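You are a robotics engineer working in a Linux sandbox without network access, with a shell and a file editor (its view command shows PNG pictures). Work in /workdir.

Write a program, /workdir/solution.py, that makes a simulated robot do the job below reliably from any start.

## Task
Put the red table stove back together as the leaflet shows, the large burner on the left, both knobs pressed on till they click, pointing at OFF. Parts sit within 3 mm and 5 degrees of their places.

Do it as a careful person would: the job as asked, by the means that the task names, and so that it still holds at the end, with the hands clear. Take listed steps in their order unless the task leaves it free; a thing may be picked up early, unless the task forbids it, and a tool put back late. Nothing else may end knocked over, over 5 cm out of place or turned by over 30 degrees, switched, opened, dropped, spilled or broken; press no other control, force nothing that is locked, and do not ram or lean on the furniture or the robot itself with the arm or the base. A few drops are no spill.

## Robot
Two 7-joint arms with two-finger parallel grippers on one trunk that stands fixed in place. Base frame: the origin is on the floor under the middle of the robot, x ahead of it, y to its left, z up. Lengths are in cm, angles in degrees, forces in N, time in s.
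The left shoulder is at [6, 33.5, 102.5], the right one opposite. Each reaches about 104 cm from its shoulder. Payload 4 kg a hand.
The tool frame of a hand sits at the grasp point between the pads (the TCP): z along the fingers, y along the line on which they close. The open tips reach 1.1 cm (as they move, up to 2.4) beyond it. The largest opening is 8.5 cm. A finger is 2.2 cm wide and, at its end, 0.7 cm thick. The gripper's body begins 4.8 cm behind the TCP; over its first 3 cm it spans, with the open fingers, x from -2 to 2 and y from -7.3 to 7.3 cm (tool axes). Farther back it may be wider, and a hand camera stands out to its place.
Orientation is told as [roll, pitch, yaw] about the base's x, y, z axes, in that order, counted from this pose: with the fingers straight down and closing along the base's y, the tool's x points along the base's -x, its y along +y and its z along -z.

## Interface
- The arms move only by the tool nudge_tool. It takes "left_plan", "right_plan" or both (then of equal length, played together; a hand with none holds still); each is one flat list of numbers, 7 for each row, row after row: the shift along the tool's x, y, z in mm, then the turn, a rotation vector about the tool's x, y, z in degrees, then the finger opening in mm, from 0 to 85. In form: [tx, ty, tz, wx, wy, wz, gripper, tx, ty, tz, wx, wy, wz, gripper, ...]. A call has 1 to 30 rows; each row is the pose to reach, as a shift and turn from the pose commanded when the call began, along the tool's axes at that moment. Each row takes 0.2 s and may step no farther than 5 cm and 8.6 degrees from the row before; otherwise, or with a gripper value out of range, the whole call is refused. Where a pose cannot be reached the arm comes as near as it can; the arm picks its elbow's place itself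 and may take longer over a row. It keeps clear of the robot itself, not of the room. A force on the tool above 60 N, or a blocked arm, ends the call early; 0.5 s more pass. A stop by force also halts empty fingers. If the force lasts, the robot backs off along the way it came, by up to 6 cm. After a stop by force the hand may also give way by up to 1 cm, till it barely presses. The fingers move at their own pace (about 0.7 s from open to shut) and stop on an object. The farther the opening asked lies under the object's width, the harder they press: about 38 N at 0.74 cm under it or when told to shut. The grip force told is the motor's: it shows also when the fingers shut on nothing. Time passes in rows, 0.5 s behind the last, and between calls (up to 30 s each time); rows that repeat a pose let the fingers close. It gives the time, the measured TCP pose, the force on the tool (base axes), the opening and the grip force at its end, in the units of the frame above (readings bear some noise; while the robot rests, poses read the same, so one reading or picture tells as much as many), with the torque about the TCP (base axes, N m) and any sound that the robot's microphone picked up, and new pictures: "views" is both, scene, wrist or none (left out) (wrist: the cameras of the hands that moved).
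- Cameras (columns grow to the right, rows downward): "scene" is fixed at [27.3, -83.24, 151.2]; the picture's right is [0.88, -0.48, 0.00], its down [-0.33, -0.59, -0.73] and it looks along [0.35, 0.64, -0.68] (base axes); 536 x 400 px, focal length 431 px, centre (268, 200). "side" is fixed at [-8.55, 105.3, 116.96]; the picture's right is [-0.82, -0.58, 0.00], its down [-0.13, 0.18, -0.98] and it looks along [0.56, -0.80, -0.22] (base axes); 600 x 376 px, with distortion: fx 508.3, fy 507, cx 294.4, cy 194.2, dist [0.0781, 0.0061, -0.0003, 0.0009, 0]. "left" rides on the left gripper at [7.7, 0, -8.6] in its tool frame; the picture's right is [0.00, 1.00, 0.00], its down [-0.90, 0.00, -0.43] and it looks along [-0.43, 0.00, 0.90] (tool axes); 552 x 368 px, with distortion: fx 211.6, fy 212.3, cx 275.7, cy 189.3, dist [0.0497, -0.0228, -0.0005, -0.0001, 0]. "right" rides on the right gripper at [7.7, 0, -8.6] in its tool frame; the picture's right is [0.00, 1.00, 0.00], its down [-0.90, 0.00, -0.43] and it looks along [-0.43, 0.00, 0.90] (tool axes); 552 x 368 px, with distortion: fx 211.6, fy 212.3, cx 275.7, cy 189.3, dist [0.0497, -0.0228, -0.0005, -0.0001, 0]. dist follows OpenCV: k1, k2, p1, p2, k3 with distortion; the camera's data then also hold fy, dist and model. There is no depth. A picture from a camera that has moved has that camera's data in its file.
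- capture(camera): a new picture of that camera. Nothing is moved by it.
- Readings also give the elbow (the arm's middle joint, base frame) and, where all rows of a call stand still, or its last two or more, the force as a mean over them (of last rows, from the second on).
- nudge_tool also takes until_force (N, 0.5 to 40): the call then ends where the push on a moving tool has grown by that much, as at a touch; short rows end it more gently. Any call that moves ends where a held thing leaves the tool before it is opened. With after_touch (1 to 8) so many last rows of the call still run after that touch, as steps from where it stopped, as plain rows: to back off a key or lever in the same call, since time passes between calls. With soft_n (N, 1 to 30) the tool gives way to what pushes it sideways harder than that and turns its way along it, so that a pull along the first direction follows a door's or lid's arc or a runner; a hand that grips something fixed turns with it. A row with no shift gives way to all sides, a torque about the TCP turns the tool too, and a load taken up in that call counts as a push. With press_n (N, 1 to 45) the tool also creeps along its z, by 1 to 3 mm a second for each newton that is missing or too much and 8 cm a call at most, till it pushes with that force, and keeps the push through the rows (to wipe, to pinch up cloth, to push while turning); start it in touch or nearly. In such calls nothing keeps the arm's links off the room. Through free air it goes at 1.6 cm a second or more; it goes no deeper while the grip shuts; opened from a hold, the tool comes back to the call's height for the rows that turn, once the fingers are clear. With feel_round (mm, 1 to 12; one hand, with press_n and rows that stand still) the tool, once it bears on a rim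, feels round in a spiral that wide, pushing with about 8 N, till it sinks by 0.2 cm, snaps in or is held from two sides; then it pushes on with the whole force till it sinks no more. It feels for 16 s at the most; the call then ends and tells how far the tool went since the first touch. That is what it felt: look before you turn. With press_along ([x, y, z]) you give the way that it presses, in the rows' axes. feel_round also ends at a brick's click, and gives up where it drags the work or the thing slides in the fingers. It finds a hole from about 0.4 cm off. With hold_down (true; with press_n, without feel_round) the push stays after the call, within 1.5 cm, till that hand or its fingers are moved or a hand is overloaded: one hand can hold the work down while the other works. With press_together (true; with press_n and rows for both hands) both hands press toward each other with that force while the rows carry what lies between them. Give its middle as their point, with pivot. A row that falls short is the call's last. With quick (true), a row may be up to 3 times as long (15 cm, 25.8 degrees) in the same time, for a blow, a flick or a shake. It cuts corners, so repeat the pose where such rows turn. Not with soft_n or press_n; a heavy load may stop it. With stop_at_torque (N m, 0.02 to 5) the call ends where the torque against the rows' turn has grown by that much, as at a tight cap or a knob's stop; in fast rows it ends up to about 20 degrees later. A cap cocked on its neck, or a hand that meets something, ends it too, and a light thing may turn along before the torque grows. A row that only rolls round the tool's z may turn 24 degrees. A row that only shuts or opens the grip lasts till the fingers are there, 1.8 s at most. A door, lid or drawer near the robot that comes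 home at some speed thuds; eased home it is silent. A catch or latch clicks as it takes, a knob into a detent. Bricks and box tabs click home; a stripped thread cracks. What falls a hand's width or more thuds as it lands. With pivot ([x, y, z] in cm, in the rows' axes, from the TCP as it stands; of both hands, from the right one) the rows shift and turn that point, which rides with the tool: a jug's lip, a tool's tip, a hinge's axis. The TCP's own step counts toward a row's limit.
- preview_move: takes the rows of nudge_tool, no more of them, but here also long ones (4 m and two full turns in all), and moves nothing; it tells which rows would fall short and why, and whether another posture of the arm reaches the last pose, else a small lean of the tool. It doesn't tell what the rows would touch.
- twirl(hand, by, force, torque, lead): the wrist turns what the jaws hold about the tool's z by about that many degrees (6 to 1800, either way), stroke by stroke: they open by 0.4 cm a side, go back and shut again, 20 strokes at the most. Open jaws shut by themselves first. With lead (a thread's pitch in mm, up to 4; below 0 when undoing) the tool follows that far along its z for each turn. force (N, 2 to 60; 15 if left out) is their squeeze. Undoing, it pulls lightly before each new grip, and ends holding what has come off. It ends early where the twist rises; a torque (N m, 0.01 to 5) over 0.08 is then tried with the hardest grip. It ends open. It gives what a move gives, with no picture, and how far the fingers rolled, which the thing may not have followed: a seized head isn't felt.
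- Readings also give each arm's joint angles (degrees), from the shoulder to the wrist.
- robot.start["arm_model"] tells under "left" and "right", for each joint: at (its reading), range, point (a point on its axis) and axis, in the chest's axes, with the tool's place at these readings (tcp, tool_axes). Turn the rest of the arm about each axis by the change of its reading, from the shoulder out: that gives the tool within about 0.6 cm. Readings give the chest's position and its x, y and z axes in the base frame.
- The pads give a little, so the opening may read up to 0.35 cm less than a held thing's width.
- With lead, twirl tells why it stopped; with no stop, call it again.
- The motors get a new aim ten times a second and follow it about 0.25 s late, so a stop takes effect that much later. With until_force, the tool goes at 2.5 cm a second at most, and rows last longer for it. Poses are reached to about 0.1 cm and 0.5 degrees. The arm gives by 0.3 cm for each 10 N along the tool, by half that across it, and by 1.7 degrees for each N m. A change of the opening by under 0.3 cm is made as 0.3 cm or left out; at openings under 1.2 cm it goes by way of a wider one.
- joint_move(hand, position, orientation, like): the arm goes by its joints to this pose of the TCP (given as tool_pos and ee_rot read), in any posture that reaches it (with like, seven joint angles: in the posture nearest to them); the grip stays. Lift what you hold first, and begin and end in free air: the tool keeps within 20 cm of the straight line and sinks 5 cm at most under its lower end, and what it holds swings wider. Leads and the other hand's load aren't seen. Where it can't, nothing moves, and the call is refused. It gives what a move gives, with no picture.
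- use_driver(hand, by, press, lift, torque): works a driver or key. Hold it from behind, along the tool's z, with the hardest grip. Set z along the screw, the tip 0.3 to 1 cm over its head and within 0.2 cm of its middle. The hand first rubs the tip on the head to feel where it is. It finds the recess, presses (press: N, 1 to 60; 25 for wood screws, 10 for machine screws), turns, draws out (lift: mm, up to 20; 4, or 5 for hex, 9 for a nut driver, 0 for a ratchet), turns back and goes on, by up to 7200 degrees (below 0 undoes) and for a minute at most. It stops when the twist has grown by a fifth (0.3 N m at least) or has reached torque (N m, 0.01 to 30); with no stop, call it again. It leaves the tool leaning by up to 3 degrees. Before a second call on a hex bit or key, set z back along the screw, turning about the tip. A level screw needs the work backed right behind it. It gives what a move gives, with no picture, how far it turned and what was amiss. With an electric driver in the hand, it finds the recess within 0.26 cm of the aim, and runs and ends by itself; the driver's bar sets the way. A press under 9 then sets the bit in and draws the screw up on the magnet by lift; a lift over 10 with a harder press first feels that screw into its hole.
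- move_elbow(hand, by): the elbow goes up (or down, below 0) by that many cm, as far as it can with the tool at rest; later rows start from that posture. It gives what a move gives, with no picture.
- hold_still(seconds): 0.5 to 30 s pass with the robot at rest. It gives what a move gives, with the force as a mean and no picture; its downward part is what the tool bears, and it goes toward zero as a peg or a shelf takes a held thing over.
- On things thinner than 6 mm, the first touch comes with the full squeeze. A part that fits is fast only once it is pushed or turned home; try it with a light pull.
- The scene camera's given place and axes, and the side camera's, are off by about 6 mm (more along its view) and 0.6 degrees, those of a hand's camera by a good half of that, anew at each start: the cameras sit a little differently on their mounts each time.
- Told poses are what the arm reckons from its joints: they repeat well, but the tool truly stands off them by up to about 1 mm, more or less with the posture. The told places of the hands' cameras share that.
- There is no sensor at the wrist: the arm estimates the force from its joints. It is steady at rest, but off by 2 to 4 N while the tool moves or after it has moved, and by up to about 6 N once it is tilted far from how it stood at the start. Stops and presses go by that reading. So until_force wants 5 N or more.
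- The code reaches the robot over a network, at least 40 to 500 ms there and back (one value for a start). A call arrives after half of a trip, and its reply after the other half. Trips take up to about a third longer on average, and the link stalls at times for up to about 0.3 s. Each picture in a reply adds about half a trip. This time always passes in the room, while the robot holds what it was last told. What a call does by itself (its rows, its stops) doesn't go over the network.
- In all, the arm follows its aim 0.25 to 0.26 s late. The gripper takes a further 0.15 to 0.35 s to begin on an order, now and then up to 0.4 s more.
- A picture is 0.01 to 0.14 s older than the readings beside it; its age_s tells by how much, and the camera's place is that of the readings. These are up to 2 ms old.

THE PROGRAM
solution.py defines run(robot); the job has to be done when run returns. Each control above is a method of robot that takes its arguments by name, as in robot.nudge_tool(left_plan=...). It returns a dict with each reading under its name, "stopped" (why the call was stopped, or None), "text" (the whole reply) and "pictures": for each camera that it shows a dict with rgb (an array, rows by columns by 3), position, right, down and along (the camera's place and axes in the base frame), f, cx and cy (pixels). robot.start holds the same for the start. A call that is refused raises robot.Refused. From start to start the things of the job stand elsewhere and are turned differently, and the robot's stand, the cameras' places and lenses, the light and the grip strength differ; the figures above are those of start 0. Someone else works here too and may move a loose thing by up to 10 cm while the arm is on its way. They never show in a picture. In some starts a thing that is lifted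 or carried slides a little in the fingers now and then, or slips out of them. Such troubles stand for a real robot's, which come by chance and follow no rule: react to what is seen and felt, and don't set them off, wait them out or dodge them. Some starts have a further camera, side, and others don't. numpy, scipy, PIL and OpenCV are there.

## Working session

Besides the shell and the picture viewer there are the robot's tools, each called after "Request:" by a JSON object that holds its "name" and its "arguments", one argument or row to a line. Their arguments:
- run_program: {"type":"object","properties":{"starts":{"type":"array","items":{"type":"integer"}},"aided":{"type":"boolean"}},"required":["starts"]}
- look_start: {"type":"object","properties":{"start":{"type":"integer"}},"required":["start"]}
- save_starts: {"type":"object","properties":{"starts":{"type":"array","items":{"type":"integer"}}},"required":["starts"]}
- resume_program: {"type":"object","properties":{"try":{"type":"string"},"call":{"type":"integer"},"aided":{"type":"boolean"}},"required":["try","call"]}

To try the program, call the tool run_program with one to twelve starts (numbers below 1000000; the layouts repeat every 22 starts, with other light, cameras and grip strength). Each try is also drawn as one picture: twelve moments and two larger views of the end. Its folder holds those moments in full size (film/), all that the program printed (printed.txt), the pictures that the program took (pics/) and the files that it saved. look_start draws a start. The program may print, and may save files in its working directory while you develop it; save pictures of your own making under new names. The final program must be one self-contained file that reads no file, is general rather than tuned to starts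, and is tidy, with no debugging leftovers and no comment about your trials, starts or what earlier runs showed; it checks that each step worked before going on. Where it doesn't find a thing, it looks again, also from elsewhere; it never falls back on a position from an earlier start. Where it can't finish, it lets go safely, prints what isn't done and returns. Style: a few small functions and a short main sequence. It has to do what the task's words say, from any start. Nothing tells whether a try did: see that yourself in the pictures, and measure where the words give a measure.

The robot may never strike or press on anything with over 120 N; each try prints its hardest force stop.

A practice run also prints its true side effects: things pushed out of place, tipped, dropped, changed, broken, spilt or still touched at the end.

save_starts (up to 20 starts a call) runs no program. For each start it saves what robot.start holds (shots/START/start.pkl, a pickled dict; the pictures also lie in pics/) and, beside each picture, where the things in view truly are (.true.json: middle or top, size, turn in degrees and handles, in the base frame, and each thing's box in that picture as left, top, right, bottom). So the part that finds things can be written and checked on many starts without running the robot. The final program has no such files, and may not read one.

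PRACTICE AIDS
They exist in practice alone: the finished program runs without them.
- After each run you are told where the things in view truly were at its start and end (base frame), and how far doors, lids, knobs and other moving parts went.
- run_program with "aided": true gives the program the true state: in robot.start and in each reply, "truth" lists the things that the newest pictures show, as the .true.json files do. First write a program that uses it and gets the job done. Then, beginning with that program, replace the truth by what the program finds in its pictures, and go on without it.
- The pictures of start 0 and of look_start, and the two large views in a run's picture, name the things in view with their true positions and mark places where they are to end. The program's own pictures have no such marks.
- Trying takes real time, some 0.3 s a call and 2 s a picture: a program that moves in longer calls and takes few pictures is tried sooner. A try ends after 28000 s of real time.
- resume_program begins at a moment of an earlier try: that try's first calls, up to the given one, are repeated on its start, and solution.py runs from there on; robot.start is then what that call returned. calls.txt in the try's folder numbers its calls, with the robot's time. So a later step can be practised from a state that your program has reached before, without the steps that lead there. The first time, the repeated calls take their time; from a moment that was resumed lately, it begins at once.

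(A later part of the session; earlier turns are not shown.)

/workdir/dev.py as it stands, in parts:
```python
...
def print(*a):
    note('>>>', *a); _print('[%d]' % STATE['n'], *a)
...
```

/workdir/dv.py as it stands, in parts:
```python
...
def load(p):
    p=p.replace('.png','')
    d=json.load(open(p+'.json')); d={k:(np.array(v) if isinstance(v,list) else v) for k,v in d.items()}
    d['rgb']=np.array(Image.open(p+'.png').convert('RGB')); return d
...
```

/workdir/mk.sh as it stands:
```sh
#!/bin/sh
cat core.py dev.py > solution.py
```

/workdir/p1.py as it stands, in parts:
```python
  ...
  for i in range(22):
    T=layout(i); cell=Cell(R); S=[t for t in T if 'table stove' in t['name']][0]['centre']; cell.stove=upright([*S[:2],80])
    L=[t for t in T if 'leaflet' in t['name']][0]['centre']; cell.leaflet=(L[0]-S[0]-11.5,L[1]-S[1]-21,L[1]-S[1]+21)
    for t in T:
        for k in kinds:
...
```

```bash
cd /workdir && sed -n 278,610p core.py
```

```text
             for kinds, yaw, landmark in layers for size, spot in BURNERS.items()]
            + [Step(f"{side} {kind.name}", kind, spot, snaps=kind is KNOB)
               for kind in (BEZEL, KNOB) for side, spot in SPINDLES.items()])


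# ---------------------------------------------------------------- seeing

def remounted(eye, axes, mount):
    """A camera's place and axes, corrected by its mount's shift and turn."""
    return eye + mount[:3] @ axes, Rotation.from_rotvec(mount[3:], degrees=True).as_matrix() @ axes


class View:
    """A hand camera's picture, redrawn as if the camera looked straight down."""
    FOCAL, HALF = 230, 300

    def __init__(self, picture, mount, balance, hidden):
        self.source = picture, hidden
        self.told = np.array(picture["position"]), np.array([picture[axis] for axis in ("right", "down", "along")])
        self.eye, self.axes = remounted(*self.told, mount)
        u, v = self.source_pixels(picture)
        rgb = cv2.GaussianBlur(np.float32(picture["rgb"] * balance), (0, 0), 0.7)
        self.rgb = cv2.remap(rgb, u, v, cv2.INTER_CUBIC, borderMode=cv2.BORDER_REPLICATE)
        self.seen = np.uint8((u > 2) & (v > 2) & (u < rgb.shape[1] - 3) & (v < rgb.shape[0] - 3))
        self.seen[[0, -1]] = self.seen[:, [0, -1]] = 0
        for outline in hidden:
            cv2.fillPoly(self.seen, [np.int32(self.pixel(outline).round())], 0)
        self.seen = cv2.erode(self.seen, np.ones((3, 3), np.uint8))
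        self.edges, self.colours = self.thin_edges(), self.colour_shares()

    def source_pixels(self, picture):
        slopes = (np.arange(2 * self.HALF) - self.HALF) / self.FOCAL
        rays = np.dstack([*np.meshgrid(slopes, slopes), -np.ones((len(slopes),) * 2)]) @ self.axes.T
        x, y = np.float32(np.moveaxis(rays[..., :2] / np.maximum(rays[..., 2:], 0.05), -1, 0))
        k1, k2, p1, p2, k3 = picture.get("dist", np.zeros(5))
        square = np.minimum(x * x + y * y, 3)
        gain = 1 + square * (k1 + square * (k2 + square * k3))
        u = picture["f"] * (x * gain + 2 * p1 * x * y + p2 * (square + 2 * x * x))
        v = picture.get("fy", picture["f"]) * (y * gain + 2 * p2 * x * y + p1 * (square + 2 * y * y))
        return np.float32(u + picture["cx"]), np.float32(v + picture["cy"])

    def thin_edges(self):
        """Edge strength up to 1, as a complex number whose angle is twice the edge's."""
        slope = (cv2.Sobel(self.rgb, -1, 1, 0) + 1j * cv2.Sobel(self.rgb, -1, 0, 1)) / 8
        power = np.float32((np.abs(slope) ** 2).sum(-1))
        return (slope ** 2).sum(-1) / (cv2.dilate(power, np.ones((3, 3))) + 60)

    def colour_shares(self):
        red, green, blue = np.moveaxis(np.maximum(self.rgb, 0) + 4, -1, 0)
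        grey = ramp(np.minimum(green, blue) / red, 0.66, 0.8)
        return np.dstack([grey * ramp(red, 60, 110), np.maximum(grey, ramp(red, 90, 60)) * ramp(red, 160, 90),
                          ramp((green - blue) / red, 0.28, 0.38),
                          ramp((red - green) / red, 0.25, 0.4) * ramp(blue / green, 0.84, 0.92)])

    def pixel(self, points):
        return (points[..., :2] - self.eye[:2]) * (self.FOCAL / (self.eye[2] - points[..., 2:])) + self.HALF

    def index(self, points):
        pixel = np.clip(self.pixel(points) + 0.5, 0, 2 * self.HALF - 1).astype(int)
        return pixel[..., 1], pixel[..., 0]

    def trust(self, points):
        """Views from straight above count most."""
        slope = norm(points[:, :2] - self.eye[:2], axis=1) / (self.eye[2] - points[:, 2])
        return np.maximum(1 - slope, 0) ** 2

    def outline(self, edges, feet, rotation):
        """Where a thing's edge points stand as seen from here, and their normals."""
        points = edges[:, [0, 1, 4]] @ rotation.T + feet[..., None, :]
        normals = edges[:, 2:4] @ rotation[:, :2].T
        shows = ((self.eye - points) * normals).sum(-1) > 0
        return points + (shows * (edges[:, 5] - edges[:, 4]))[..., None] * rotation[:, 2], normals

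    def colour_match(self, face, feet, rotation):
        index = self.index(face[:, :3] @ rotation.T + feet[..., None, :])
        seen = self.seen[index]
        return (self.colours[(*index, face[:, 3].astype(int))] * seen).sum(-1) / (seen.sum(-1) + 1)

    def nearest_edges(self, points, normals, reach):
        """The pixel of the clearest edge within reach pixels across each point, and whether there is one."""
        steps = np.arange(-reach - 1, reach + 1.01, 0.25)
        lines = np.float32(self.pixel(points)[:, None] + steps[:, None] * normals[:, None, :2])
        colours = cv2.remap(self.rgb, lines[..., 0], lines[..., 1], cv2.INTER_CUBIC)
        contrast = norm(colours[:, 6:] - colours[:, :-6], axis=-1)
        peaks = contrast[:, 1:-1] * (contrast[:, 1:-1] >= np.maximum(contrast[:, 2:], contrast[:, :-2]))
        rows, best = np.arange(len(points)), np.argmax(peaks / (1 + (steps[4:-4] / reach) ** 2), axis=1)
        return lines[rows, best + 4], peaks[rows, best] > 6


def colours_at(views, points):
    """The share of each colour at these points, over all views."""
    weights = [view.seen[view.index(points)] * view.trust(points) for view in views]
    total = sum(view.colours[view.index(points)] * weight[:, None] for view, weight in zip(views, weights))
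    return total / (sum(weights)[:, None] + 1e-3)


def likeness(views, shape, feet, rotation=np.eye(3)):
    """How well the shape, stood at each of these places, agrees with the pictures: 0 to 1."""
    total, weights = np.zeros(len(feet)), np.zeros(len(feet))
    for view in views:
        trust = view.trust(feet)
        near = trust > 0
        points, normals = view.outline(shape.rims, feet[near], rotation)
        index = view.index(points)
        seen = view.seen[index]
        agreement = (view.edges[index] * (normals[:, 0] - 1j * normals[:, 1]) ** 2).real
        edge = (agreement * seen).sum(-1) / (seen.sum(-1) + 1)
        weight = ramp(seen.mean(-1), 0.2, 1) * trust[near]
        total[near] += weight * edge * (0.35 + 0.65 * view.colour_match(shape.face, feet[near], rotation))
        weights[near] += weight
    return total / (weights + 0.01)


def best_yaw(views, shape, pose, span=180):
    """The pose turned about its axis, by span at most, till the shape's marks agree with the pictures."""
    if shape.marks is None:
        return pose
    return max((pose @ upright(0 * UP, turn) for turn in sorted(np.arange(-span, span + 1, 2), key=abs)),
               key=lambda trial: sum(view.colour_match(shape.marks, trial[:3, 3], trial[:3, :3]) for view in views))


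def fit(views, shape, pose, sag, lean):
    """Pulls a pose onto the pictures' edges; sag and lean are how far its height and its axis are expected
    to stray. Gives the pose and the share of the outline that agrees with it."""
    edges, change = np.r_[shape.rims, shape.spokes], np.zeros(6)
    slack = np.array([1, 1, sag, lean, lean, 10 * (shape.marks is not None)])

    def changed(change):
        return nudged(pose, *np.split(change * slack, 2))

    def misfit(change):
        trial = changed(change)
        return np.concatenate([((view.pixel(apply(trial, points)) - pixels) * normals).sum(-1)
                               for view, points, pixels, normals in matches] + [change])

    for reach in (4, 3, 2, 2):
        start, matches, visible = changed(change), [], 0
        for view in views:
            points, normals = view.outline(edges, start[:3, 3], start[:3, :3])
            pixels, clear = view.nearest_edges(points, normals, reach)
            seen = view.seen[view.index(points)] > 0
            use = seen & clear
            matches.append((view, apply(inv(start), points[use]), pixels[use], normals[use, :2]))
            visible += seen.sum()
        result = least_squares(misfit, change, loss="cauchy", f_scale=0.7)
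        change = result.x
    return changed(change), np.sum(np.abs(result.fun[:-6]) < 1) / max(visible, 0.3 * len(edges))


def locate(views, shape, guess, search, sag=0.0, lean=0.0, span=20):
    """The pose of the shape within search of the guess, or None where it is not to be seen."""
    feet = guess[:3, 3] + grid(search, search, 0.08)
    scores = likeness(views, shape, feet, guess[:3, :3])
    pose = best_yaw(views, shape, make_pose(feet[scores.argmax()], guess[:3, :3]), span)
    pose, share = fit(views, shape, pose, sag, lean)
    return pose if share > 0.5 and scores.max() > 0.06 else None


def locate_label(view, guess, depths=(1.2, 0.8, 0.6, 0.6)):
    """The middle of the white word OFF near the guessed pose, or None."""
    for depth in depths:
        points = apply(guess, grid(depth, 1.5, 0.03))
        pixels = np.float32(view.pixel(points))[None]
        green = cv2.remap(view.rgb[..., 1], pixels[..., 0], pixels[..., 1], cv2.INTER_LINEAR)[0]
        ground, peak = np.percentile(green, (20, 99))
        if peak - ground < 25:
            return None
        ink = np.maximum(green - ground - 0.3 * (peak - ground), 0)
        middle = ink @ points / ink.sum()
        guess = make_pose(middle, guess[:3, :3])
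    spread = np.sqrt(ink @ ((points - middle) ** 2).sum(-1) / ink.sum())
    return middle if spread < 0.68 and view.seen[view.index(points)].all() else None


# ---------------------------------------------------------------- an arm

class Arm:
    def __init__(self, robot, side):
        self.robot, self.side, self.reading = robot, side, robot.start
        self.sign = 1 if side == "left" else -1
        self.shoulder = np.array([6, 33.5 * self.sign, 102.5])
        self.opening = WIDE_OPEN
        self.mount, self.balance = np.zeros(6), np.ones(3)

    @property
    def pose(self):
        turn = Rotation.from_euler("xyz", self.reading[f"{self.side}_ee_rot"], degrees=True).as_matrix()
        return make_pose(self.reading[f"{self.side}_tool_pos"], turn * [-1, 1, -1])

    @property
    def stance(self):
        return stance_of(self.pose)

    @property
    def width(self):
        return self.reading[f"{self.side}_gripper_width"]

    def bearing(self, point):
        return np.degrees(np.arctan2(point[1] - self.shoulder[1], point[0] - self.shoulder[0]))

    def overreach(self, stances):
        """By how much the wrist would be too far from the shoulder, or too near it, at or a little over these."""
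        tilt = np.radians(stances[..., 4:5])
        wrist = stances[..., :3] + 31 * (np.cos(tilt) * UP - np.sin(tilt) * toward(stances[..., 3])) - self.shoulder
        return np.maximum(0, np.maximum(norm(wrist + 7 * UP, axis=-1) - 72, 33 - norm(wrist[..., :2], axis=-1)))

    def unfold(self):
        """Brings the arm, elbow up, over its half of the table with the camera facing down."""
        self.reading = self.robot.joint_move(hand=self.side, position=[62, 36 * self.sign, 106],
                                             orientation=[0, CAMERA_PITCH, 180], like=[-15, 18, -20, 90, 8, 48, 0])

    def command(self, stances, **options):
        """One call with a row for each stance. Tells whether a touch ended it."""
        steps = [inv(self.pose) @ hand_pose(stance) for stance in stances]
        rows = [np.r_[10 * step[:3, 3], Rotation.from_matrix(step[:3, :3]).as_rotvec(degrees=True), 10 * self.opening]
                for step in steps]
        self.reading = self.robot.nudge_tool(**{f"{self.side}_plan": np.concatenate(rows).tolist()}, **options)
        stopped = self.reading["stopped"]
        if stopped and ("left the tool" in stopped or not options):
            raise Setback(stopped)
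        return bool(stopped)

    def follow(self, stances, pace=4.0, **options):
        """Goes through the stances at pace cm a row, easing in and out."""
        path = np.array([self.stance, *stances])
        steps = np.diff(path, axis=0)
        rows = np.maximum(norm(steps[:, :3], axis=1) / pace, norm(steps[:, 3:], axis=1) / min(7, 2.5 * pace))
        marks = np.r_[0, np.cumsum(rows + 1e-6)]
        calls = int(np.ceil(marks[-1] / 26))
        count = np.arange(int(np.ceil(marks[-1] / calls)) + 2)
        speeds = np.r_[np.minimum(np.minimum(count, count[::-1]) + 1, 3), 0]
        for call in range(calls):
            along = (call + np.cumsum(speeds) / speeds.sum()) * marks[-1] / calls
            if self.command(np.transpose([np.interp(along, marks, column) for column in path.T]), **options):
                return True
        return False

    def settle(self, stance):
        """Takes out what is left between the hand and a stance that it was sent to."""
        for _ in range(3):
            error = stance - self.stance
            if norm(error[:3]) < 0.025 and norm(error[3:]) < 0.2:
                return
            self.follow([stance], pace=1)
        if norm((stance - self.stance)[:3]) > 0.15:
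            raise Setback("the hand does not reach its place")

    def set_fingers(self, opening):
        self.opening = opening
        self.command([self.stance] * 3)

    def press_down(self, force, rows, **options):
        """Pushes straight down with that force. Tells whether a snap was heard."""
        self.command([self.stance] * rows, press_n=force, press_along=(-self.pose[2, :3]).tolist(), **options)
        return any(sound in self.reading["text"] for sound in ("snap", "click"))

    def view(self):
        picture = self.robot.capture(camera=self.side)["pictures"][self.side]
        return View(picture, self.mount, self.balance,
                    [apply(self.pose, outline) for outline in hand_outlines(self.width)])

    def redrawn(self, view):
        return View(view.source[0], self.mount, self.balance, view.source[1])


# ---------------------------------------------------------------- the table and the way over it

class Cell:
    """The two arms and what is known to stand on the table."""

    def __init__(self, robot):
        self.arms = [Arm(robot, "left"), Arm(robot, "right")]
        self.stove = None
        self.leaflet = None
        self.loose, self.placed = [], {}

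    def on_stove(self, points, pad=0.0):
        return (np.abs(apply(inv(self.stove), points)[..., :2]) < STOVE_HALF + pad).all(-1)

    def ground(self, points, pad=0.0):
        return self.stove[2, 3] - STOVE_HEIGHT * ~self.on_stove(points, pad)

    def surface(self, points, pad, axis=None):
        """The height of the highest thing within pad of each point, leaving out what stands on that axis."""
        height = self.ground(points, pad)
        columns = [(apply(self.stove, spot + SEAT_HEIGHT * UP), 2.2) for spot in BURNERS.values()]
        columns += [(apply(self.stove, spot + SPINDLE_HEIGHT * UP), 0.6) for spot in SPINDLES.values()]
        for part in [*self.loose, *self.placed.values()]:
            rise = part.kind.height + part.kind.radius * np.sin(np.radians(lean_of(part.pose)))
            columns.append((part.pose[:3, 3] + rise * UP, part.kind.radius))
        for top, radius in columns:
            if axis is None or norm(top[:2] - axis[:2]) > 1:
                height = np.maximum(height, top[2] * (norm(points[..., :2] - top[:2], axis=-1) < radius + pad))
        if self.leaflet:
            front, right, left = self.leaflet
            x, y, _ = np.moveaxis(apply(inv(self.stove), points), -1, 0)
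            face = self.stove[2, 3] - STOVE_HEIGHT + np.minimum(1.6 * (x - front + pad), 28)
            height = np.maximum(height, face * (right - pad < y) * (y < left + pad))
        return height

    def park_stance(self, arm):
        middle = self.stove[1, 3]
        return np.array([56, np.clip(48 * arm.sign, middle - 46, middle + 46), 104, 10 * arm.sign, 20, 0])

    def other(self, arm):
        return self.arms[arm is self.arms[0]]

    def park(self, arm):
        if norm((arm.stance - self.park_stance(arm))[:3]) > 3:
            self.travel(arm, self.park_stance(arm))

    def over_things(self, path, hull, pad, margin):
        """The least height at each stance of the path that keeps the hull clear."""
        points = np.array([apply(hand_pose(stance), hull) for stance in path])
        heights = path[:, 2] + (self.surface(points, pad) + margin - points[..., 2]).max(axis=1)
        padded = np.pad(heights, 1, mode="edge")
        return np.max([padded[:-2], heights, padded[2:]], axis=0)

    def travel(self, arm, stance):
        """Moves an empty hand, well over everything on the way."""
        path = np.linspace(arm.stance, stance, 40)
        least = self.over_things(path, hand_hull(max(arm.opening, arm.width)), 3, 2.5)
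        path[:, 2] = np.maximum(path[:, 2], np.minimum(np.maximum.accumulate(least),
                                                       np.maximum.accumulate(least[::-1])[::-1]))
        arm.follow([*path, stance])

    def route(self, arm, held, end):
        """A way for a held part that passes over as few other things as it can."""
        start = arm.stance
        feet = [(hand_pose(stance) @ held.pose)[:3, 3] for stance in (start, end)]
        best = None
        for via in [np.mean(feet, axis=0), *apply(self.stove, grid(12, 42, 3) + [-6, 0, 0])]:
            corners = np.array([feet[0], via, feet[1]])
```

```bash
cd /workdir && python3 -c "
import json,glob
for f in sorted(glob.glob('shots/0/pics/*.true.json')):
    d=json.load(open(f)); print(f,[ (t['name'],list(t.keys())) for t in d['things'] if 'stove' in t['name'] and 'knob' not in t['name'] or 'leaf' in t['name']])
"; grep -l -r "table stove" shots runs --include=*.json | head; grep -r -h -o '"name": "[^"]*"' shots/*/pics/*.true.json | sort | uniq -c
```

```text
shots/0/pics/000_left.true.json []
shots/0/pics/000_right.true.json []
shots/0/pics/000_scene.true.json []
shots/0/pics/000_side.true.json []
shots/219/pics/000_side.true.json
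shots/219/pics/000_scene.true.json
shots/219/pics/000_right.true.json
shots/219/pics/000_left.true.json
shots/3/pics/000_side.true.json
shots/3/pics/000_scene.true.json
shots/3/pics/000_right.true.json
shots/3/pics/000_left.true.json
shots/8/pics/000_side.true.json
shots/8/pics/000_scene.true.json
    336 "name": "black stove knob"
    168 "name": "large burner cap"
    168 "name": "large burner crown"
    168 "name": "large burner cup"
    168 "name": "large drip ring"
    168 "name": "large pan support"
    128 "name": "red table stove"
    168 "name": "small burner cap"
    168 "name": "small burner crown"
    168 "name": "small burner cup"
    168 "name": "small drip ring"
    168 "name": "small pan support"
    336 "name": "stove knob bezel"
```

```bash
cd /workdir && sed -n 610,716p core.py
```

```text
            corners = np.array([feet[0], via, feet[1]])
            marks = np.r_[0, np.cumsum(norm(np.diff(corners[:, :2], axis=0), axis=1) + 1e-3)]
            track = np.transpose([np.interp(np.linspace(0, marks[-1], 50), marks, c) for c in corners.T])
            path = np.linspace(start, end, 50)
            swing = (path[:, 3] - start[3])[:, None]
            lever = start[:3] - feet[0]
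            path[:, :2] = (track + lever * np.cos(np.radians(swing))
                           + np.cross(UP, lever) * np.sin(np.radians(swing)))[:, :2]
            fall = self.surface(track, held.kind.radius + 1.5) - self.ground(track)
            cost = marks[-1] * np.mean(1 + fall + 5 * arm.overreach(path))
            if best is None or cost < best[0]:
                best = cost, path
        return best[1]

    def carry(self, arm, held, stance):
        """Takes a held part, low and slowly, to just over that stance."""
        underside = grid(held.kind.radius, held.kind.radius, held.kind.radius / 3)
        underside = underside[norm(underside, axis=1) < 1.06 * held.kind.radius]
        path = self.route(arm, held, stance)
        path[:, 2] = self.over_things(path, np.r_[apply(held.pose, underside), hand_hull(arm.width)], 2, 1.1)
        arm.follow(path, pace=1.8)

    def look(self, arm, point, distance, heading, tilt, slant=None):
        """A view of the point with the hand's camera that far off, slant degrees short of straight over it."""
        for tilt in np.arange(tilt, 66, 3):
            lean = np.radians(max(0, tilt - 28) if slant is None else slant)
            eye = point + distance * (np.cos(lean) * UP - np.sin(lean) * toward(heading))
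            stance = np.r_[apply(hand_pose(np.r_[eye, heading, tilt, 0]), -CAMERA), heading, tilt, 0]
            if arm.overreach(raised(stance, -7)) == 0:
                break
        stance[2] = max(stance[2], self.over_things(stance[None], hand_hull(WIDE_OPEN), 1, 1.5)[0])
        self.park(self.other(arm))
        arm.opening = WIDE_OPEN
        self.travel(arm, stance)
        return arm.view()


# ---------------------------------------------------------------- finding the stove and the parts

def balance_colours(arm, view):
    """Scales the camera's colours so that the table's wood looks the same to both."""
    points = np.r_[view.eye[:2] + [6, 0], USUAL_TABLE_HEIGHT] + grid(14, 16, 0.5)
    index = view.index(points)
    colours = view.rgb[index][view.seen[index] > 0]
    wooden = (colours[:, 1] > 0.65 * colours[:, 0]) & (colours[:, 2] < 0.9 * colours[:, 1])
    if wooden.mean() > 0.2:
        arm.balance = arm.balance * WOOD / np.median(colours[wooden], axis=0)


def red_slab(views):
    """The pose of the largest red top in the views, or None."""
    centre, half, step = np.array([75, 0, USUAL_TABLE_HEIGHT + STOVE_HEIGHT]), 60, 0.5
    red = colours_at(views, centre + grid(half, half, step))[:, RED].reshape(int(2 * half / step) + 1, -1)
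    mask = cv2.morphologyEx(np.uint8(red > 0.4), cv2.MORPH_OPEN, np.ones((5, 5), np.uint8))
    outlines = cv2.findContours(mask, cv2.RETR_EXTERNAL, cv2.CHAIN_APPROX_SIMPLE)[0]
    outline = max(outlines, key=cv2.contourArea, default=None)
    if outline is None or cv2.contourArea(outline) * step ** 2 < 400:
        return None
    middle, _, angle = cv2.minAreaRect(outline)
    return upright(centre + np.r_[np.array(middle) * step - half, 0], wrap(angle, 90))


def find_stove(cell, views):
    """Finds the stove roughly by its colour, then by its two burner seats."""
    for arm in cell.arms * 2:
        cell.stove = red_slab(views)
        if cell.stove is None:
            arm.follow([np.array([60, 14 * arm.sign, 106, -15 * arm.sign, 30, 0])])
            views.append(arm.view())
            arm.unfold()
            continue
        middle = apply(cell.stove, np.mean(list(BURNERS.values()), axis=0))
        views.append(cell.look(arm, middle, 28, 0, 25))
        seats = [locate(views[-1:], SEATS[size], cell.stove @ upright(spot), 4.5) for size, spot in BURNERS.items()]
        if all(seat is not None for seat in seats):
            left, right = (seat[:3, 3] for seat in seats)
            if abs(norm(left - right) - norm(BURNERS["large"] - BURNERS["small"])) < 1.5:
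                yaw = np.degrees(np.arctan2(right[0] - left[0], left[1] - right[1]))
                cell.stove = upright((left + right) / 2, yaw) @ upright([-BURNERS["large"][0], 0, 0])
                return
    raise GiveUp("the stove was not found")


def sightings(view, stove):
    """The seats and OFF labels in a view: their places in the stove's frame and where they seem to be."""
    for size, spot in BURNERS.items():
        seat = locate([view], SEATS[size], stove @ upright(spot), 1.8)
        if seat is not None and view.seen[view.index(apply(seat, SEATS[size].face[:, :3]))].all():
            yield spot + SEAT_HEIGHT * UP, seat[:3, 3] + SEAT_HEIGHT * UP
    for spot in SPINDLES.values():
        label = locate_label(view, stove @ upright(spot + LABEL_FROM_SPINDLE))
        if label is not None:
            yield spot + LABEL_FROM_SPINDLE, label


def calibrate(cell, arm):
    """Works out how the hand's camera sits on its mount, and where the stove is, from views of the stove."""
    def direction(point, eye, axes):
        ray = axes @ (point - eye)
        return View.FOCAL * ray[:2] / ray[2]

    def misfit(x):
        stove = nudged(cell.stove, x[6:9], x[9] * UP)
        errors = [direction(apply(stove, spot), *remounted(*told, x[:6])) - seen for spot, told, seen in marks]
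        return np.r_[np.ravel(errors), x[:6], 15 * (stove[2, 3] - STOVE_HEIGHT - USUAL_TABLE_HEIGHT)]

    marks = []
```

```bash
cd /workdir && python3 -c "
import json,glob
for i in range(22):
    d=json.load(open(f'shots/{i}/pics/000_scene.true.json')); print(i,[ (t['centre'],t['size'],t['yaw']) for t in d['things'] if 'table stove' in t['name']], len(d['things']))
"
```

```text
0 [] 14
1 [] 14
2 [([74.0, -10.0, 77.9], [41.0, 23.0, 7.8], -90.0)] 15
3 [([74.0, -10.0, 77.9], [41.0, 23.0, 7.8], -90.0)] 15
4 [] 14
5 [([74.0, -5.0, 77.9], [41.0, 23.0, 7.8], -90.0)] 15
6 [([74.0, -5.0, 77.9], [41.0, 23.0, 7.8], -90.0)] 15
7 [([74.0, -5.0, 77.9], [41.0, 23.0, 7.8], -90.0)] 15
8 [([79.0, -15.0, 77.9], [41.0, 23.0, 7.8], -90.0)] 15
9 [([74.0, -15.0, 77.9], [41.0, 23.0, 7.8], -90.0)] 15
10 [] 14
11 [([74.0, 0.0, 77.9], [41.0, 23.0, 7.8], -90.0)] 15
12 [([79.0, -5.0, 77.9], [41.0, 23.0, 7.8], -90.0)] 15
13 [] 14
14 [([74.0, -5.0, 77.9], [41.0, 23.0, 7.8], -90.0)] 15
15 [([74.0, -5.0, 77.9], [41.0, 23.0, 7.8], -90.0)] 15
16 [([74.0, 5.0, 77.9], [41.0, 23.0, 7.8], -90.0)] 15
17 [([74.0, -5.0, 77.9], [41.0, 23.0, 7.8], -90.0)] 15
18 [([74.0, -15.0, 77.9], [41.0, 23.0, 7.8], -90.0)] 15
19 [([74.0, -10.0, 77.9], [41.0, 23.0, 7.8], -90.0)] 15
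20 [([74.0, -5.0, 77.9], [41.0, 23.0, 7.8], -90.0)] 15
21 [([74.0, -5.0, 77.9], [41.0, 23.0, 7.8], -90.0)] 15
```

```bash
cd /workdir && python3 - <<'E'
s=open('p1.py').read()
s=s.replace("S=[t for t in T if 'table stove' in t['name']][0]['centre']; cell.stove","S=[t for t in T if 'table stove' in t['name']]\n    if not S: continue\n    S=S[0]['centre']; cell.stove")
s=s.replace("L=[t for t in T if 'leaflet' in t['name']][0]['centre']; cell.leaflet=(L[0]-S[0]-11.5,L[1]-S[1]-21,L[1]-S[1]+21)","cell.leaflet=(14.5,-21,21)")
open('p1.py','w').write(s)
E
timeout 550 python3 p1.py
```

```text
2 14 18s l20:1 r20:1 l20:1 r20:3 r20:1 r20:1 r20:2 r20:1 l35:12 r20:8 l20:4 r20:4 (l20:19)r20:6 (r20:16)r20:3
3 14 13s l20:2 r20:2 l20:1 r20:1 r20:1 r20:1 l20:1 r20:1 l25:7 r20:6 l20:9 r20:1 l20:12 r15:10
5 14 15s l20:1 r20:1 r20:1 r20:1 l20:2 r20:2 l20:1 r20:1 l20:5 r20:6 l20:10 r20:1 l20:4 r20:5
6 14 14s l20:1 r20:1 l20:2 r20:6 l20:1 r20:1 l20:1 r20:1 l20:6 r20:5 l25:8 r20:1 l20:5 r20:3
7 14 17s l20:1 r20:1 r20:1 r20:1 r25:3 r20:1 r25:3 r20:1 l20:6 r20:8 l25:12 r20:2 l20:71 (r20:20)r20:2
8 14 21s l25:6 r20:1 r25:4 r20:1 r25:4 r20:1 l30:6 r20:1 l25:10 r20:8 l25:10 r20:1 l25:7 (r20:12)r20:2
9 14 17s l20:1 r20:1 l20:0 r20:1 r20:1 r20:2 r20:1 r20:8 l20:7 r20:8 l20:4 r20:1 l20:5 r20:9
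11 14 14s l20:1 r20:1 l25:5 r20:1 l20:1 r20:1 l20:0 r20:1 l20:7 r35:15 l20:3 r20:2 l20:4 r20:12
12 14 14s l20:2 r20:1 l20:1 r20:1 r30:6 r20:2 l25:4 r20:0 l20:6 r20:7 l20:3 r20:1 l20:4 r20:36
14 14 18s l20:2 r20:1 l20:1 r20:0 l20:2 r20:5 l20:1 r20:2 l25:8 r20:5 l20:3 r20:4 (l20:17)l20:6 (r20:14)r20:2
15 14 13s l20:1 r20:1 l20:1 r20:0 l20:1 r20:2 l20:1 r20:2 l20:4 r20:6 l25:6 r20:7 l20:9 r20:76
16 14 14s l20:1 r20:1 l20:1 r20:1 l20:1 r20:2 l20:0 r20:2 l20:4 r20:4 l25:10 r20:7 l20:9 r20:70
17 14 18s l20:2 r20:1 l20:1 r20:1 l20:1 r20:1 l20:2 r20:1 l20:6 r20:7 l25:10 r20:4 l20:12 (r20:23)r20:3
18 14 21s l20:1 r20:2 l20:1 r20:1 r20:1 r20:1 r20:2 r20:1 l20:6 r20:8 l20:7 r30:6 (l20:8)r20:6 (r55:28)r20:3
19 14 18s l20:1 r20:3 l20:1 r20:1 r20:1 r20:2 l20:1 r20:1 l20:4 r20:5 l20:4 r20:3 (l20:18)l20:6 (r20:21)r20:3
20 14 22s l20:1 r20:1 r20:1 r20:0 l20:3 r20:1 l20:1 r20:1 l20:5 r20:6 l20:9 r20:1 (l20:20)l20:5 r20:8
21 14 22s l20:2 r20:1 r20:1 r20:1 l20:2 r20:1 l20:1 r20:1 l20:7 r20:7 l20:3 r25:4 (l20:16)l20:4 (r20:15)r20:2
```

```bash
cd /workdir && ./mk.sh
```

```text
(no output)
```

Request:
{"name": "run_program", "arguments": {
  "starts": [5],
  "aided": true
}}

```text
start 5: the program ran to its end; ended at 522 s after 251 calls; force stops 0; side effects: none; picture: runs/013_start5/film.png
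truly, at the start (base frame, cm): large drip ring middle [63.1, 36.0, 74.6], turned -176.0 degrees; large burner cup middle [55.7, 19.3, 75.4], turned 53.0 degrees; large burner crown middle [56.2, -19.6, 74.8], turned 123.0 degrees; large burner cap middle [54.1, -0.3, 74.6], turned -93.0 degrees; large pan support middle [85.4, 36.7, 76.7], turned -154.0 degrees; stove knob bezel middle [69.4, 20.7, 74.4], turned -82.0 degrees; small drip ring middle [61.5, -53.1, 74.6], turned 111.0 degrees; small burner cup middle [53.5, -29.4, 75.4], turned 61.0 degrees; small burner crown middle [58.6, 7.1, 74.8], turned -90.0 degrees; small burner cap middle [55.0, -10.2, 74.6], turned 33.0 degrees; small pan support middle [74.8, -35.9, 76.7], turned -63.0 degrees; stove knob bezel middle [57.9, -37.8, 74.4], turned -140.0 degrees; black stove knob middle [74.0, 38.1, 75.2], turned -97.0 degrees; black stove knob middle [84.5, -47.0, 75.2], turned -73.0 degrees; red table stove middle [74.0, -5.0, 77.9], turned -90.0 degrees
truly, at the end (base frame, cm): large drip ring middle [76.9, 5.6, 80.6], turned -177.0 degrees; large burner cup middle [76.7, 5.5, 81.6], turned 37.0 degrees; large burner crown middle [56.2, -19.6, 74.8], turned 123.0 degrees; large burner cap middle [54.1, -0.3, 74.6], turned -93.0 degrees; large pan support middle [85.4, 36.7, 76.7], turned -154.0 degrees; stove knob bezel middle [69.4, 20.7, 74.4], turned -82.0 degrees; small drip ring middle [76.8, -15.6, 80.6], turned 139.0 degrees; small burner cup middle [53.5, -29.4, 75.4], turned 61.0 degrees; small burner crown middle [58.6, 7.1, 74.8], turned -90.0 degrees; small burner cap middle [55.0, -10.2, 74.6], turned 33.0 degrees; small pan support middle [69.9, -37.3, 76.7], turned -85.0 degrees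; stove knob bezel middle [57.9, -37.8, 74.4], turned -140.0 degrees; black stove knob middle [74.0, 38.1, 75.2], turned -97.0 degrees; black stove knob middle [84.5, -47.0, 75.2], turned -73.0 degrees
[122] large burner cup: it does not sit right; looking again
[144] large burner cup: it is not where it was; looking again
[166] large burner cup: it is not where it was; looking again
[188] large burner cup: it is not where it was; looking again
[210] large burner cup: it is not where it was; looking again
[232] large burner cup: it is not where it was; looking again
[250] Stopping: the large burner cup could not be put on
[251] Not done: large burner cup, small burner cup, large burner crown, small burner crown, large burner cap, small burner cap, large pan support, small pan support, left bezel, right bezel, left knob, right knob
```

```bash
cd /workdir && ls runs/013_start5 && head -c 9000 runs/013_start5/log.txt
```

```text
calls.txt
film
film.png
log.pkl
log.txt
pics
printed.txt
solution.py
[5 20s]   text {} ["right joints allow a turn about the tool's z of: [230.0, -220.0]"]
[6 24s]   text {} ["left joints allow a turn about the tool's z of: [220.0, -140.0]"]
[6 24s]   follow travel {} off [ 0.24  0.05 -0.13  0.28 -0.1   0.18] F [0.4, 0.5, 0.8] w 8.52
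[7 24s]   fit find_stove large seat v4 score 0.59 share 0.79 moved [0.1  0.22 0.  ] 0.0 
[7 24s]   fit find_stove small seat v4 score 0.73 share 0.99 moved [0.72 0.22 0.  ] 0.0 
[8 27s]   text {} ["left joints allow a turn about the tool's z of: [220.0, -220.0]"]
[10 30s]   text {} ["left joints allow a turn about the tool's z of: [130.0, -240.0]"]
[12 35s]   text {} ["left joints allow a turn about the tool's z of: [350.0, -330.0]"]
[14 38s]   text {} ["left joints allow a turn about the tool's z of: [250.0, -130.0]"]
[16 42s]   text {} ["left joints allow a turn about the tool's z of: [210.0, -190.0]"]
[17 42s] calib left [ 0.47  0.51  0.05 -0.1   0.19 -0.16] [73.94 -5.07 80.02] -0.14 [1.01 0.95 1.01]
[18 46s]   text {} ["left joints allow a turn about the tool's z of: [180.0, -230.0]"]
[19 50s]   text {} ["right joints allow a turn about the tool's z of: [230.0, -230.0]"]
[21 54s]   text {} ["right joints allow a turn about the tool's z of: [250.0, -140.0]"]
[23 58s]   text {} ["right joints allow a turn about the tool's z of: [320.0, -340.0]"]
[25 62s]   text {} ["right joints allow a turn about the tool's z of: [140.0, -260.0]"]
[27 65s]   text {} ["right joints allow a turn about the tool's z of: [200.0, -220.0]"]
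[28 65s] calib right [ 0.02  0.14 -0.55 -0.08  0.12 -0.15] [73.88 -5.   80.02] -0.02 [1.32 1.34 1.44]
[29 69s]   text {} ["right joints allow a turn about the tool's z of: [230.0, -170.0]"]
[30 73s]   text {} ["left joints allow a turn about the tool's z of: [230.0, -190.0]"]
[32 76s]   text {} ["left joints allow a turn about the tool's z of: [240.0, -210.0]"]
[34 80s]   text {} ["left joints allow a turn about the tool's z of: [210.0, -210.0]"]
[36 83s]   text {} ["left joints allow a turn about the tool's z of: [220.0, -230.0]"]
[38 85s]   text {} ["left joints allow a turn about the tool's z of: [180.0, -230.0]"]
[39 89s]   text {} ["right joints allow a turn about the tool's z of: [210.0, -230.0]"]
[41 92s]   text {} ["right joints allow a turn about the tool's z of: [230.0, -230.0]"]
[43 95s]   text {} ["right joints allow a turn about the tool's z of: [220.0, -200.0]"]
[45 98s]   text {} ["right joints allow a turn about the tool's z of: [240.0, -210.0]"]
[46 98s] survey 4.3s (np.float64(15.5), np.float64(-22.5), np.float64(13.0)) [('large drip ring', [63.1, 35.9, 74.0], 0), ('bezel', [57.9, -37.8, 74.0], 0), ('small burner cap', [55.0, -10.2, 74.0], 0), ('small burner crown', [58.6, 7.1, 74.0], 0), ('large burner cap', [54.1, -0.3, 74.0], 0), ('large burner cup', [55.8, 19.2, 74.0], 0), ('large pan support', [85.4, 36.6, 74.0], -20), ('small burner cup', [53.5, -29.4, 74.0], 0), ('knob', [74.0, 38.1, 74.0], -6), ('knob', [84.5, -47.0, 74.0], 12), ('large burner crown', [56.2, -19.6, 74.0], 0), ('bezel', [69.4, 20.6, 74.0], 0), ('small drip ring', [61.4, -53.0, 74.0], 0), ('small pan support', [74.8, -35.9, 74.0], -18)]
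[46 98s] PLAN large drip ring cost 1 left tilt 20 h 0->-15 roll 18 2.2s
[47 106s]   text {} ["right joints allow a turn about the tool's z of: [230.0, -170.0]"]
[48 109s]   text {} ["left joints allow a turn about the tool's z of: [210.0, -200.0]"]
[48 109s]   follow travel {} off [ 0.17  0.09 -0.17  0.29  0.1   0.19] F [0.1, 1.9, 0.9] w 8.52
[49 109s]   fit aim_at large seat v23 score 0.55 share 0.85 moved [ 0.1  -0.06  0.11] 0.0 
[49 109s]   aim [ 0.1  -0.06  0.  ]
[50 113s]   text {} ["left joints allow a turn about the tool's z of: [230.0, -240.0]"]
[51 113s]   fit pick_up large drip ring v24 score 0.53 share 0.70 moved [ 0.01  0.01 -0.07] 0.0 err [ 0.01 -0.09 -0.05] yaw 0.0 lean 0.0/0
[52 116s]   text {} ["left joints allow a turn about the tool's z of: [240.0, -220.0]"]
[53 117s]   text {} ["left joints allow a turn about the tool's z of: [240.0, -220.0]"]
[54 119s]   text {} ["left joints allow a turn about the tool's z of: [240.0, -220.0]"]
[55 120s]   text {} ["left joints allow a turn about the tool's z of: [240.0, -220.0]"]
[56 123s]   text {'until_force': 10} ["left joints allow a turn about the tool's z of: [250.0, -220.0]"]
[56 123s]   follow pick_up {'until_force': 10} off [-0.1  -0.    0.05  0.2  -0.21 -0.14] F [0.0, 1.2, 1.4] w 1.52
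[57 125s]   text {} ["left joints allow a turn about the tool's z of: [250.0, -220.0]"]
[58 127s]   text {} ["left joints allow a turn about the tool's z of: [240.0, -220.0]"]
[59 127s]   fit in_hand large drip ring v25 score 0.18 share 0.70 moved [-0.04 -1.08 -0.19] 0.9 err [ 0.3  -0.99  0.5 ] yaw 0.0 lean 0.9/6
[60 133s]   text {} ["left joints allow a turn about the tool's z of: [200.0, -170.0]"]
[61 133s]   fit in_hand large drip ring v26 score 0.16 share 0.45 moved [-0.13 -0.2   0.06] 1.2 err [-0.05 -1.19  0.81] yaw 0.0 lean 1.2/8
[62 135s]   text {} ["left joints allow a turn about the tool's z of: [200.0, -170.0]"]
[63 136s]   text {} ["left joints allow a turn about the tool's z of: [200.0, -170.0]"]
[64 138s]   text {} ["left joints allow a turn about the tool's z of: [200.0, -170.0]"]
[65 141s]   text {'until_force': 7} ["left joints allow a turn about the tool's z of: [200.0, -170.0]", "stopped in row 10 (left hand): the force on the tool changed by as much as was asked; the commanded pose now lies on the row's line, as far along as t"]
[65 141s]   follow insert {'until_force': 7} off [ 0.1  -0.16  0.96 -0.05  0.54  0.16] F [0.9, -0.3, 3.1] w 0.44
[66 144s]   text {'press_n': 10, 'feel_round': 4} ["left joints allow a turn about the tool's z of: [200.0, -170.0]", 'the left tool went since the first touch: [0.06, -0.19, -0.74]', 'stopped in row 5 (left hand): it sank and bears again, or is held from two sides; the commanded pose is now the measured one']
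[67 146s]   text {} ["left joints allow a turn about the tool's z of: [200.0, -170.0]"]
[68 148s]   text {} ["left joints allow a turn about the tool's z of: [200.0, -170.0]"]
[68 148s]   follow let_go {} off [ 0.03  0.09 -0.24 -0.1  -0.38 -0.43] F [0.7, 0.9, 0.5] w 1.48
[69 151s]   text {} ["left joints allow a turn about the tool's z of: [210.0, -200.0]"]
[71 153s]   text {} ["left joints allow a turn about the tool's z of: [230.0, -210.0]"]
[72 153s]   fit is_home large drip ring v27 score 0.38 share 0.51 moved [-0.02 -0.01 -0.04] 0.3 err [ 0.76 -0.37 -1.12] yaw 0.0 lean 0.3/10
[72 153s] PLAN small drip ring cost 1 right tilt 20 h -15->15 roll -18 2.1s
[73 159s]   text {} ["left joints allow a turn about the tool's z of: [180.0, -230.0]"]
[74 162s]   text {} ["right joints allow a turn about the tool's z of: [210.0, -210.0]"]
[75 162s]   fit aim_at small seat v29 score 0.51 share 0.62 moved [ 0.05  0.04 -1.29] 0.0 
[75 162s]   aim [0.05 0.04 0.  ]
[76 166s]   text {} ["right joints allow a turn about the tool's z of: [240.0, -230.0]"]
[77 166s]   fit pick_up small drip ring v30 score 0.57 share 0.77 moved [ 0.04 -0.08 -0.07] 0.0 err [-0.1   0.02 -0.05] yaw -0.0 lean 0.0/0
[78 169s]   text {} ["right joints allow a turn about the tool's z of: [220.0, -240.0]"]
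[79 170s]   text {} ["right joints allow a turn about the tool's z of: [220.0, -240.0]"]
[80 172s]   text {} ["right joints allow a turn about the tool's z of: [220.0, -240.0]"]
[81 173s]   text {} ["right joints allow a turn about the tool's z of: [220.0, -240.0]"]
[82 176s]   text {'until_force': 10} ["right joints allow a turn about the tool's z of: [220.0, -240.0]"]
[82 176s]   follow pick_up {'until_force': 10} off [-0.05  0.02 -0.05 -0.01 -0.27 -0.24] F [0.5, -0.5, 0.0] w 1.52
[83 178s]   text {} ["right joints allow a turn about the tool's z of: [220.0, -240.0]"]
[84 180s]   text {} ["right joints allow a turn about the tool's z of: [220.0, -240.0]"]
[85 180s]   fit in_hand small drip ring v31 score 0.35 share 0.78 moved [-0.03  0.25 -0.07] 0.7 err [0.11 0.14 0.01] yaw -0.0 lean 0.7/1
[86 185s]   text {} ["right joints allow a turn about the tool's z of: [220.0, -240.0]"]
[87 189s]   text {} ["right joints allow a turn about the tool's z of: [200.0, -210.0]"]
[88 189s]   fit in_hand small drip ring v32 score 0.42 share 0.83 moved [-0.02 -0.1  -0.18] 0.6 err [-0.1   0.14 -0.07] yaw 0.0 lean 0.6/3
[89 191s]   text {} ["right joints allow a turn about the tool's z of: [200.0, -210.0]"]
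[90 192s]   text {} ["right joints allow a turn about the tool's z of: [200.0, -210.0]"]
[91 194s]   text {} ["right joints allow a turn about the tool's z of: [200.0, -210.0]"]
[92 197s]   text {'until_force': 7} ["right joints allow a turn about the tool's z of: [200.0, -210.0]"]
[92 197s]   follow insert {'until_force': 7} off [ 0.02 -0.02  0.   -0.29  0.02 -0.21] F [0.8, 1.8, 1.5] w 0.36
[93 199s]   text {} ["right joints allow a turn about the tool's z of: [200.0, -210.0]"]
[94 200s]   text {} ["right joints allow a turn about the tool's z of: [190.0, -210.0]"]
[95 202s]   te
```

View /workdir/runs/013_start5/film.png

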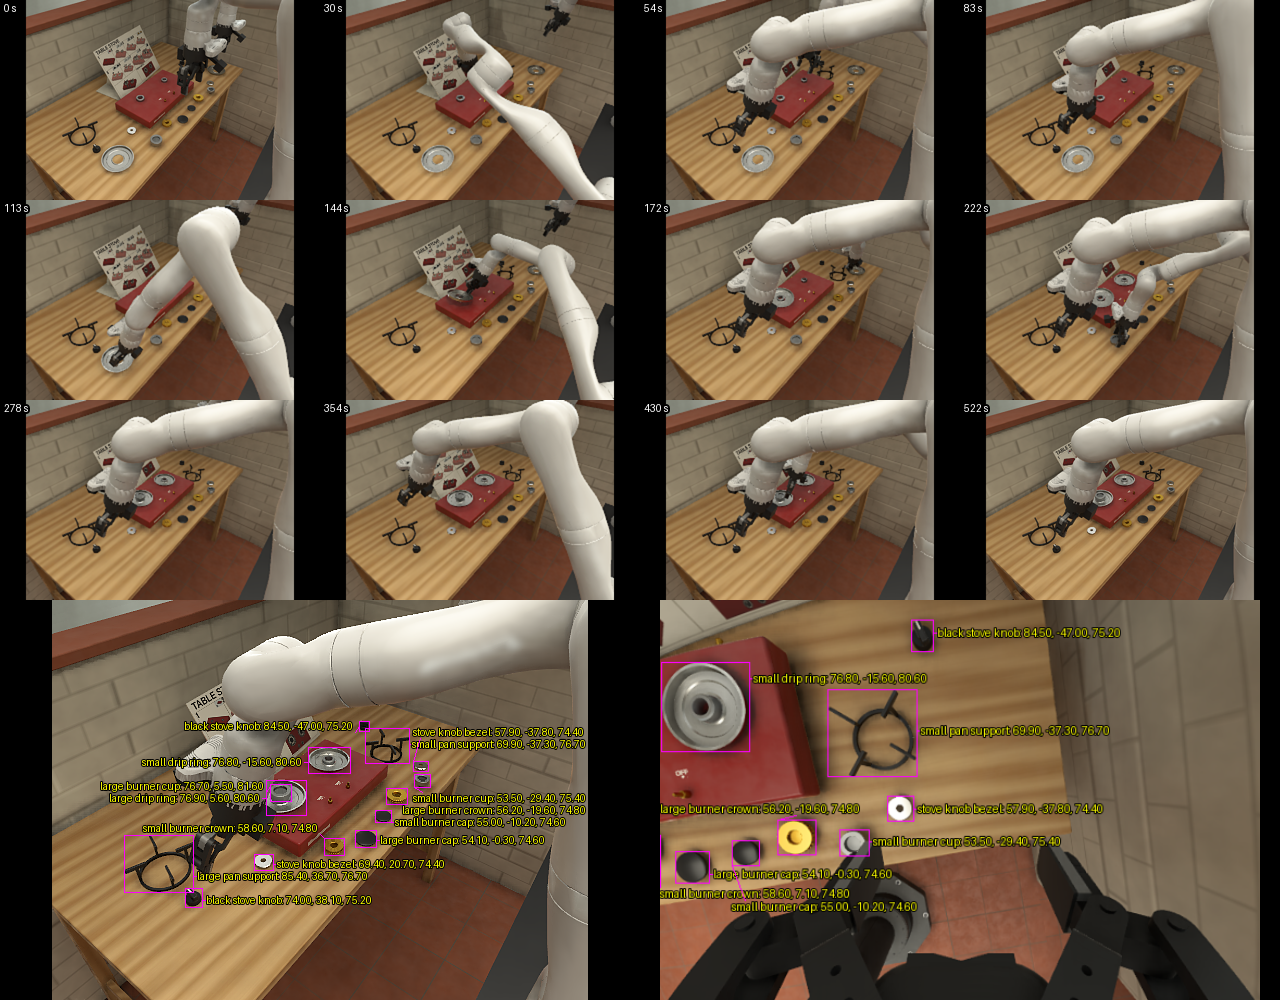

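```bash
cd /workdir && grep -v "text {} \[\"[a-z]* joints allow[^,]*, [^,]*\]\"\]$" runs/013_start5/log.txt | grep -v "text {'until_force': [0-9]*} \[\"[a-z]* joints allow[^,]*, [^,]*\]\"\]$" | awk -F'[][ ]' '$2>=92' | cut -c1-420 | head -30; python3 - <<'E'
import pickle
L=pickle.load(open('runs/013_start5/log.pkl','rb'))
last=None
for v in L['views']:
    t=[x for x in v['truth'] if 'small pan' in x['name']]
    if t and t[0]['centre']!=last: last=t[0]['centre']; print(v['call'],last)
for n,c in enumerate(L['calls']):
    if c[0]=='capture': print(n+1, list(c[2].keys()), c[2]['text'][:600]); break
E
ls runs/013_start5/pics | head -8; sed -n 50,60p runs/013_start5/calls.txt | cut -c1-200
```

```text
[92 197s]   follow insert {'until_force': 7} off [ 0.02 -0.02  0.   -0.29  0.02 -0.21] F [0.8, 1.8, 1.5] w 0.36
[98 205s]   fit is_home small drip ring v33 score 0.62 share 0.81 moved [ 0.01 -0.16 -0.06] 0.6 err [-0.06 -0.02 -0.04] yaw 0.0 lean 0.6/0
[98 205s] PLAN large burner cup cost 1 right tilt 20 h 45->30 roll 0 1.0s
[100 209s]   fit aim_at large seat v35 score 0.53 share 0.61 moved [ 0.05 -0.02 -0.01] 0.0 
[100 209s]   aim [ 0.05 -0.02  0.  ]
[102 213s]   fit pick_up large burner cup v36 score 0.58 share 1.00 moved [-0.13  0.1  -0.34] 0.0 err [-0.04  0.01 -0.32] yaw -0.0 lean 0.0/0
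[107 222s]   follow pick_up {'until_force': 10} off [ 0.01 -0.01 -0.01  0.    0.    0.  ] F [0.7, 0.0, -0.1] w 6.99
[110 226s]   fit in_hand large burner cup v37 score 0.47 share 0.92 moved [-0.07 -0.02 -0.2 ] 0.0 err [-0.15 -0.05 -0.25] yaw -0.0 lean 0.0/0
[112 232s]   fit in_hand large burner cup v38 score 0.42 share 0.70 moved [ 0.01 -0.06  0.05] 0.1 err [-0.11 -0.03 -0.18] yaw -0.0 lean 0.1/0
[116 240s]   follow insert {'until_force': 7} off [-0.    0.01  0.23  0.29 -0.2   0.19] F [-0.7, -0.7, 3.5] w 5.36
[122 248s]   fit is_home large burner cup v39 score 0.50 share 0.77 moved [-0.32  0.01 -0.21] 5.5 err [-0.14 -0.01 -0.2 ] yaw 0.0 lean 5.5/0
[122 248s] >>> large burner cup: it does not sit right; looking again
[124 256s]   follow travel {} off [ 0.22 -0.05 -0.14  0.34 -0.2  -0.19] F [0.0, 1.3, 0.6] w 8.52
[140 281s] survey 3.6s (np.float64(15.5), np.float64(-22.5), np.float64(13.0)) [('bezel', [57.9, -37.7, 74.0], 0), ('small burner cap', [55.0, -10.2, 74.0], 0), ('small burner crown', [58.6, 7.1, 74.0], 0), ('large burner cap', [54.1, -0.3, 74.0], 0), ('knob', [74.0, 38.0, 74.0], 0), ('large pan support', [85.4, 36.6, 74.0], -20), ('small burner cup', [53.5, -29.4, 74.0], 0), ('knob', [84.5, -47.0, 74.0], 8), ('large
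[140 281s] PLAN large burner cup cost 34 right tilt 20 h 15->30 roll 0 1.1s
[142 289s]   fit aim_at large seat v49 score 0.35 share 0.61 moved [-0.09  0.12 -0.1 ] 0.0 
[142 289s]   aim [-0.09  0.12  0.  ]
[144 292s]   fit pick_up large burner cup v50 score 0.20 share 0.50 moved [-0.6   1.21 -0.03] 0.0 err [ -0.12 -22.09  -0.21] yaw -0.0 lean 0.0/0
[144 292s] >>> large burner cup: it is not where it was; looking again
[162 326s] survey 5.6s (np.float64(15.5), np.float64(-22.5), np.float64(13.0)) [('bezel', [57.9, -37.8, 74.0], 0), ('small burner crown', [58.6, 7.1, 74.0], 0), ('knob', [74.0, 38.0, 74.0], 0), ('bezel', [69.4, 20.7, 74.0], 0), ('small burner cap', [55.0, -10.2, 74.0], 0), ('large burner cap', [54.1, -0.3, 74.0], 0), ('large pan support', [85.4, 36.6, 74.0], -20), ('small pan support', [69.9, -37.3, 74.0], -40), ('kn
[162 326s] PLAN large burner cup cost 34 right tilt 20 h 15->30 roll 0 1.1s
[164 336s]   fit aim_at large seat v59 score 0.35 share 0.61 moved [-0.16  0.05 -0.35] 0.0 
[164 336s]   aim [-0.16  0.05  0.  ]
[166 339s]   fit pick_up large burner cup v60 score 0.23 share 0.43 moved [-0.39  0.7   0.06] 0.0 err [  0.39 -22.    -0.12] yaw -0.0 lean 0.0/0
[166 339s] >>> large burner cup: it is not where it was; looking again
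[184 372s] survey 4.1s (np.float64(15.5), np.float64(-22.5), np.float64(13.0)) [('bezel', [57.9, -37.8, 74.0], 0), ('small burner cap', [54.9, -10.2, 74.0], 0), ('small burner crown', [58.6, 7.1, 74.0], 0), ('small burner cup', [53.5, -29.4, 74.0], 0), ('knob', [84.5, -47.0, 74.0], 8), ('knob', [74.0, 38.1, 74.0], -12), ('large pan support', [85.5, 36.6, 74.0], -20), ('large burner cap', [54.1, -0.3, 74.0], 0), ('lar
[184 372s] PLAN large burner cup cost 34 right tilt 20 h 15->30 roll 0 1.0s
[186 381s]   fit aim_at large seat v69 score 0.32 share 0.54 moved [-0.1   0.11 -0.45] 0.0 
[186 381s]   aim [-0.1   0.11  0.  ]
[188 384s]   fit pick_up large burner cup v70 score 0.21 share 0.50 moved [-0.5   1.15 -0.01] 0.0 err [ -0.22 -22.06  -0.19] yaw -0.0 lean 0.0/0
3 [74.8, -35.9, 76.7]
77 [67.9, -39.6, 76.7]
88 [69.9, -37.3, 76.7]
3 ['stopped', 'text', 'taken'] taken
000_left.json
000_left.png
000_right.json
000_right.png
000_scene.json
000_scene.png
000_side.json
000_side.png
50 113.1 s nudge_tool
51 113.4 s capture
52 115.7 s nudge_tool
53 117.2 s nudge_tool
54 118.7 s nudge_tool
55 120.3 s nudge_tool
56 122.7 s nudge_tool
57 124.6 s nudge_tool
58 126.6 s nudge_tool
59 126.8 s capture
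60 132.8 s nudge_tool
```

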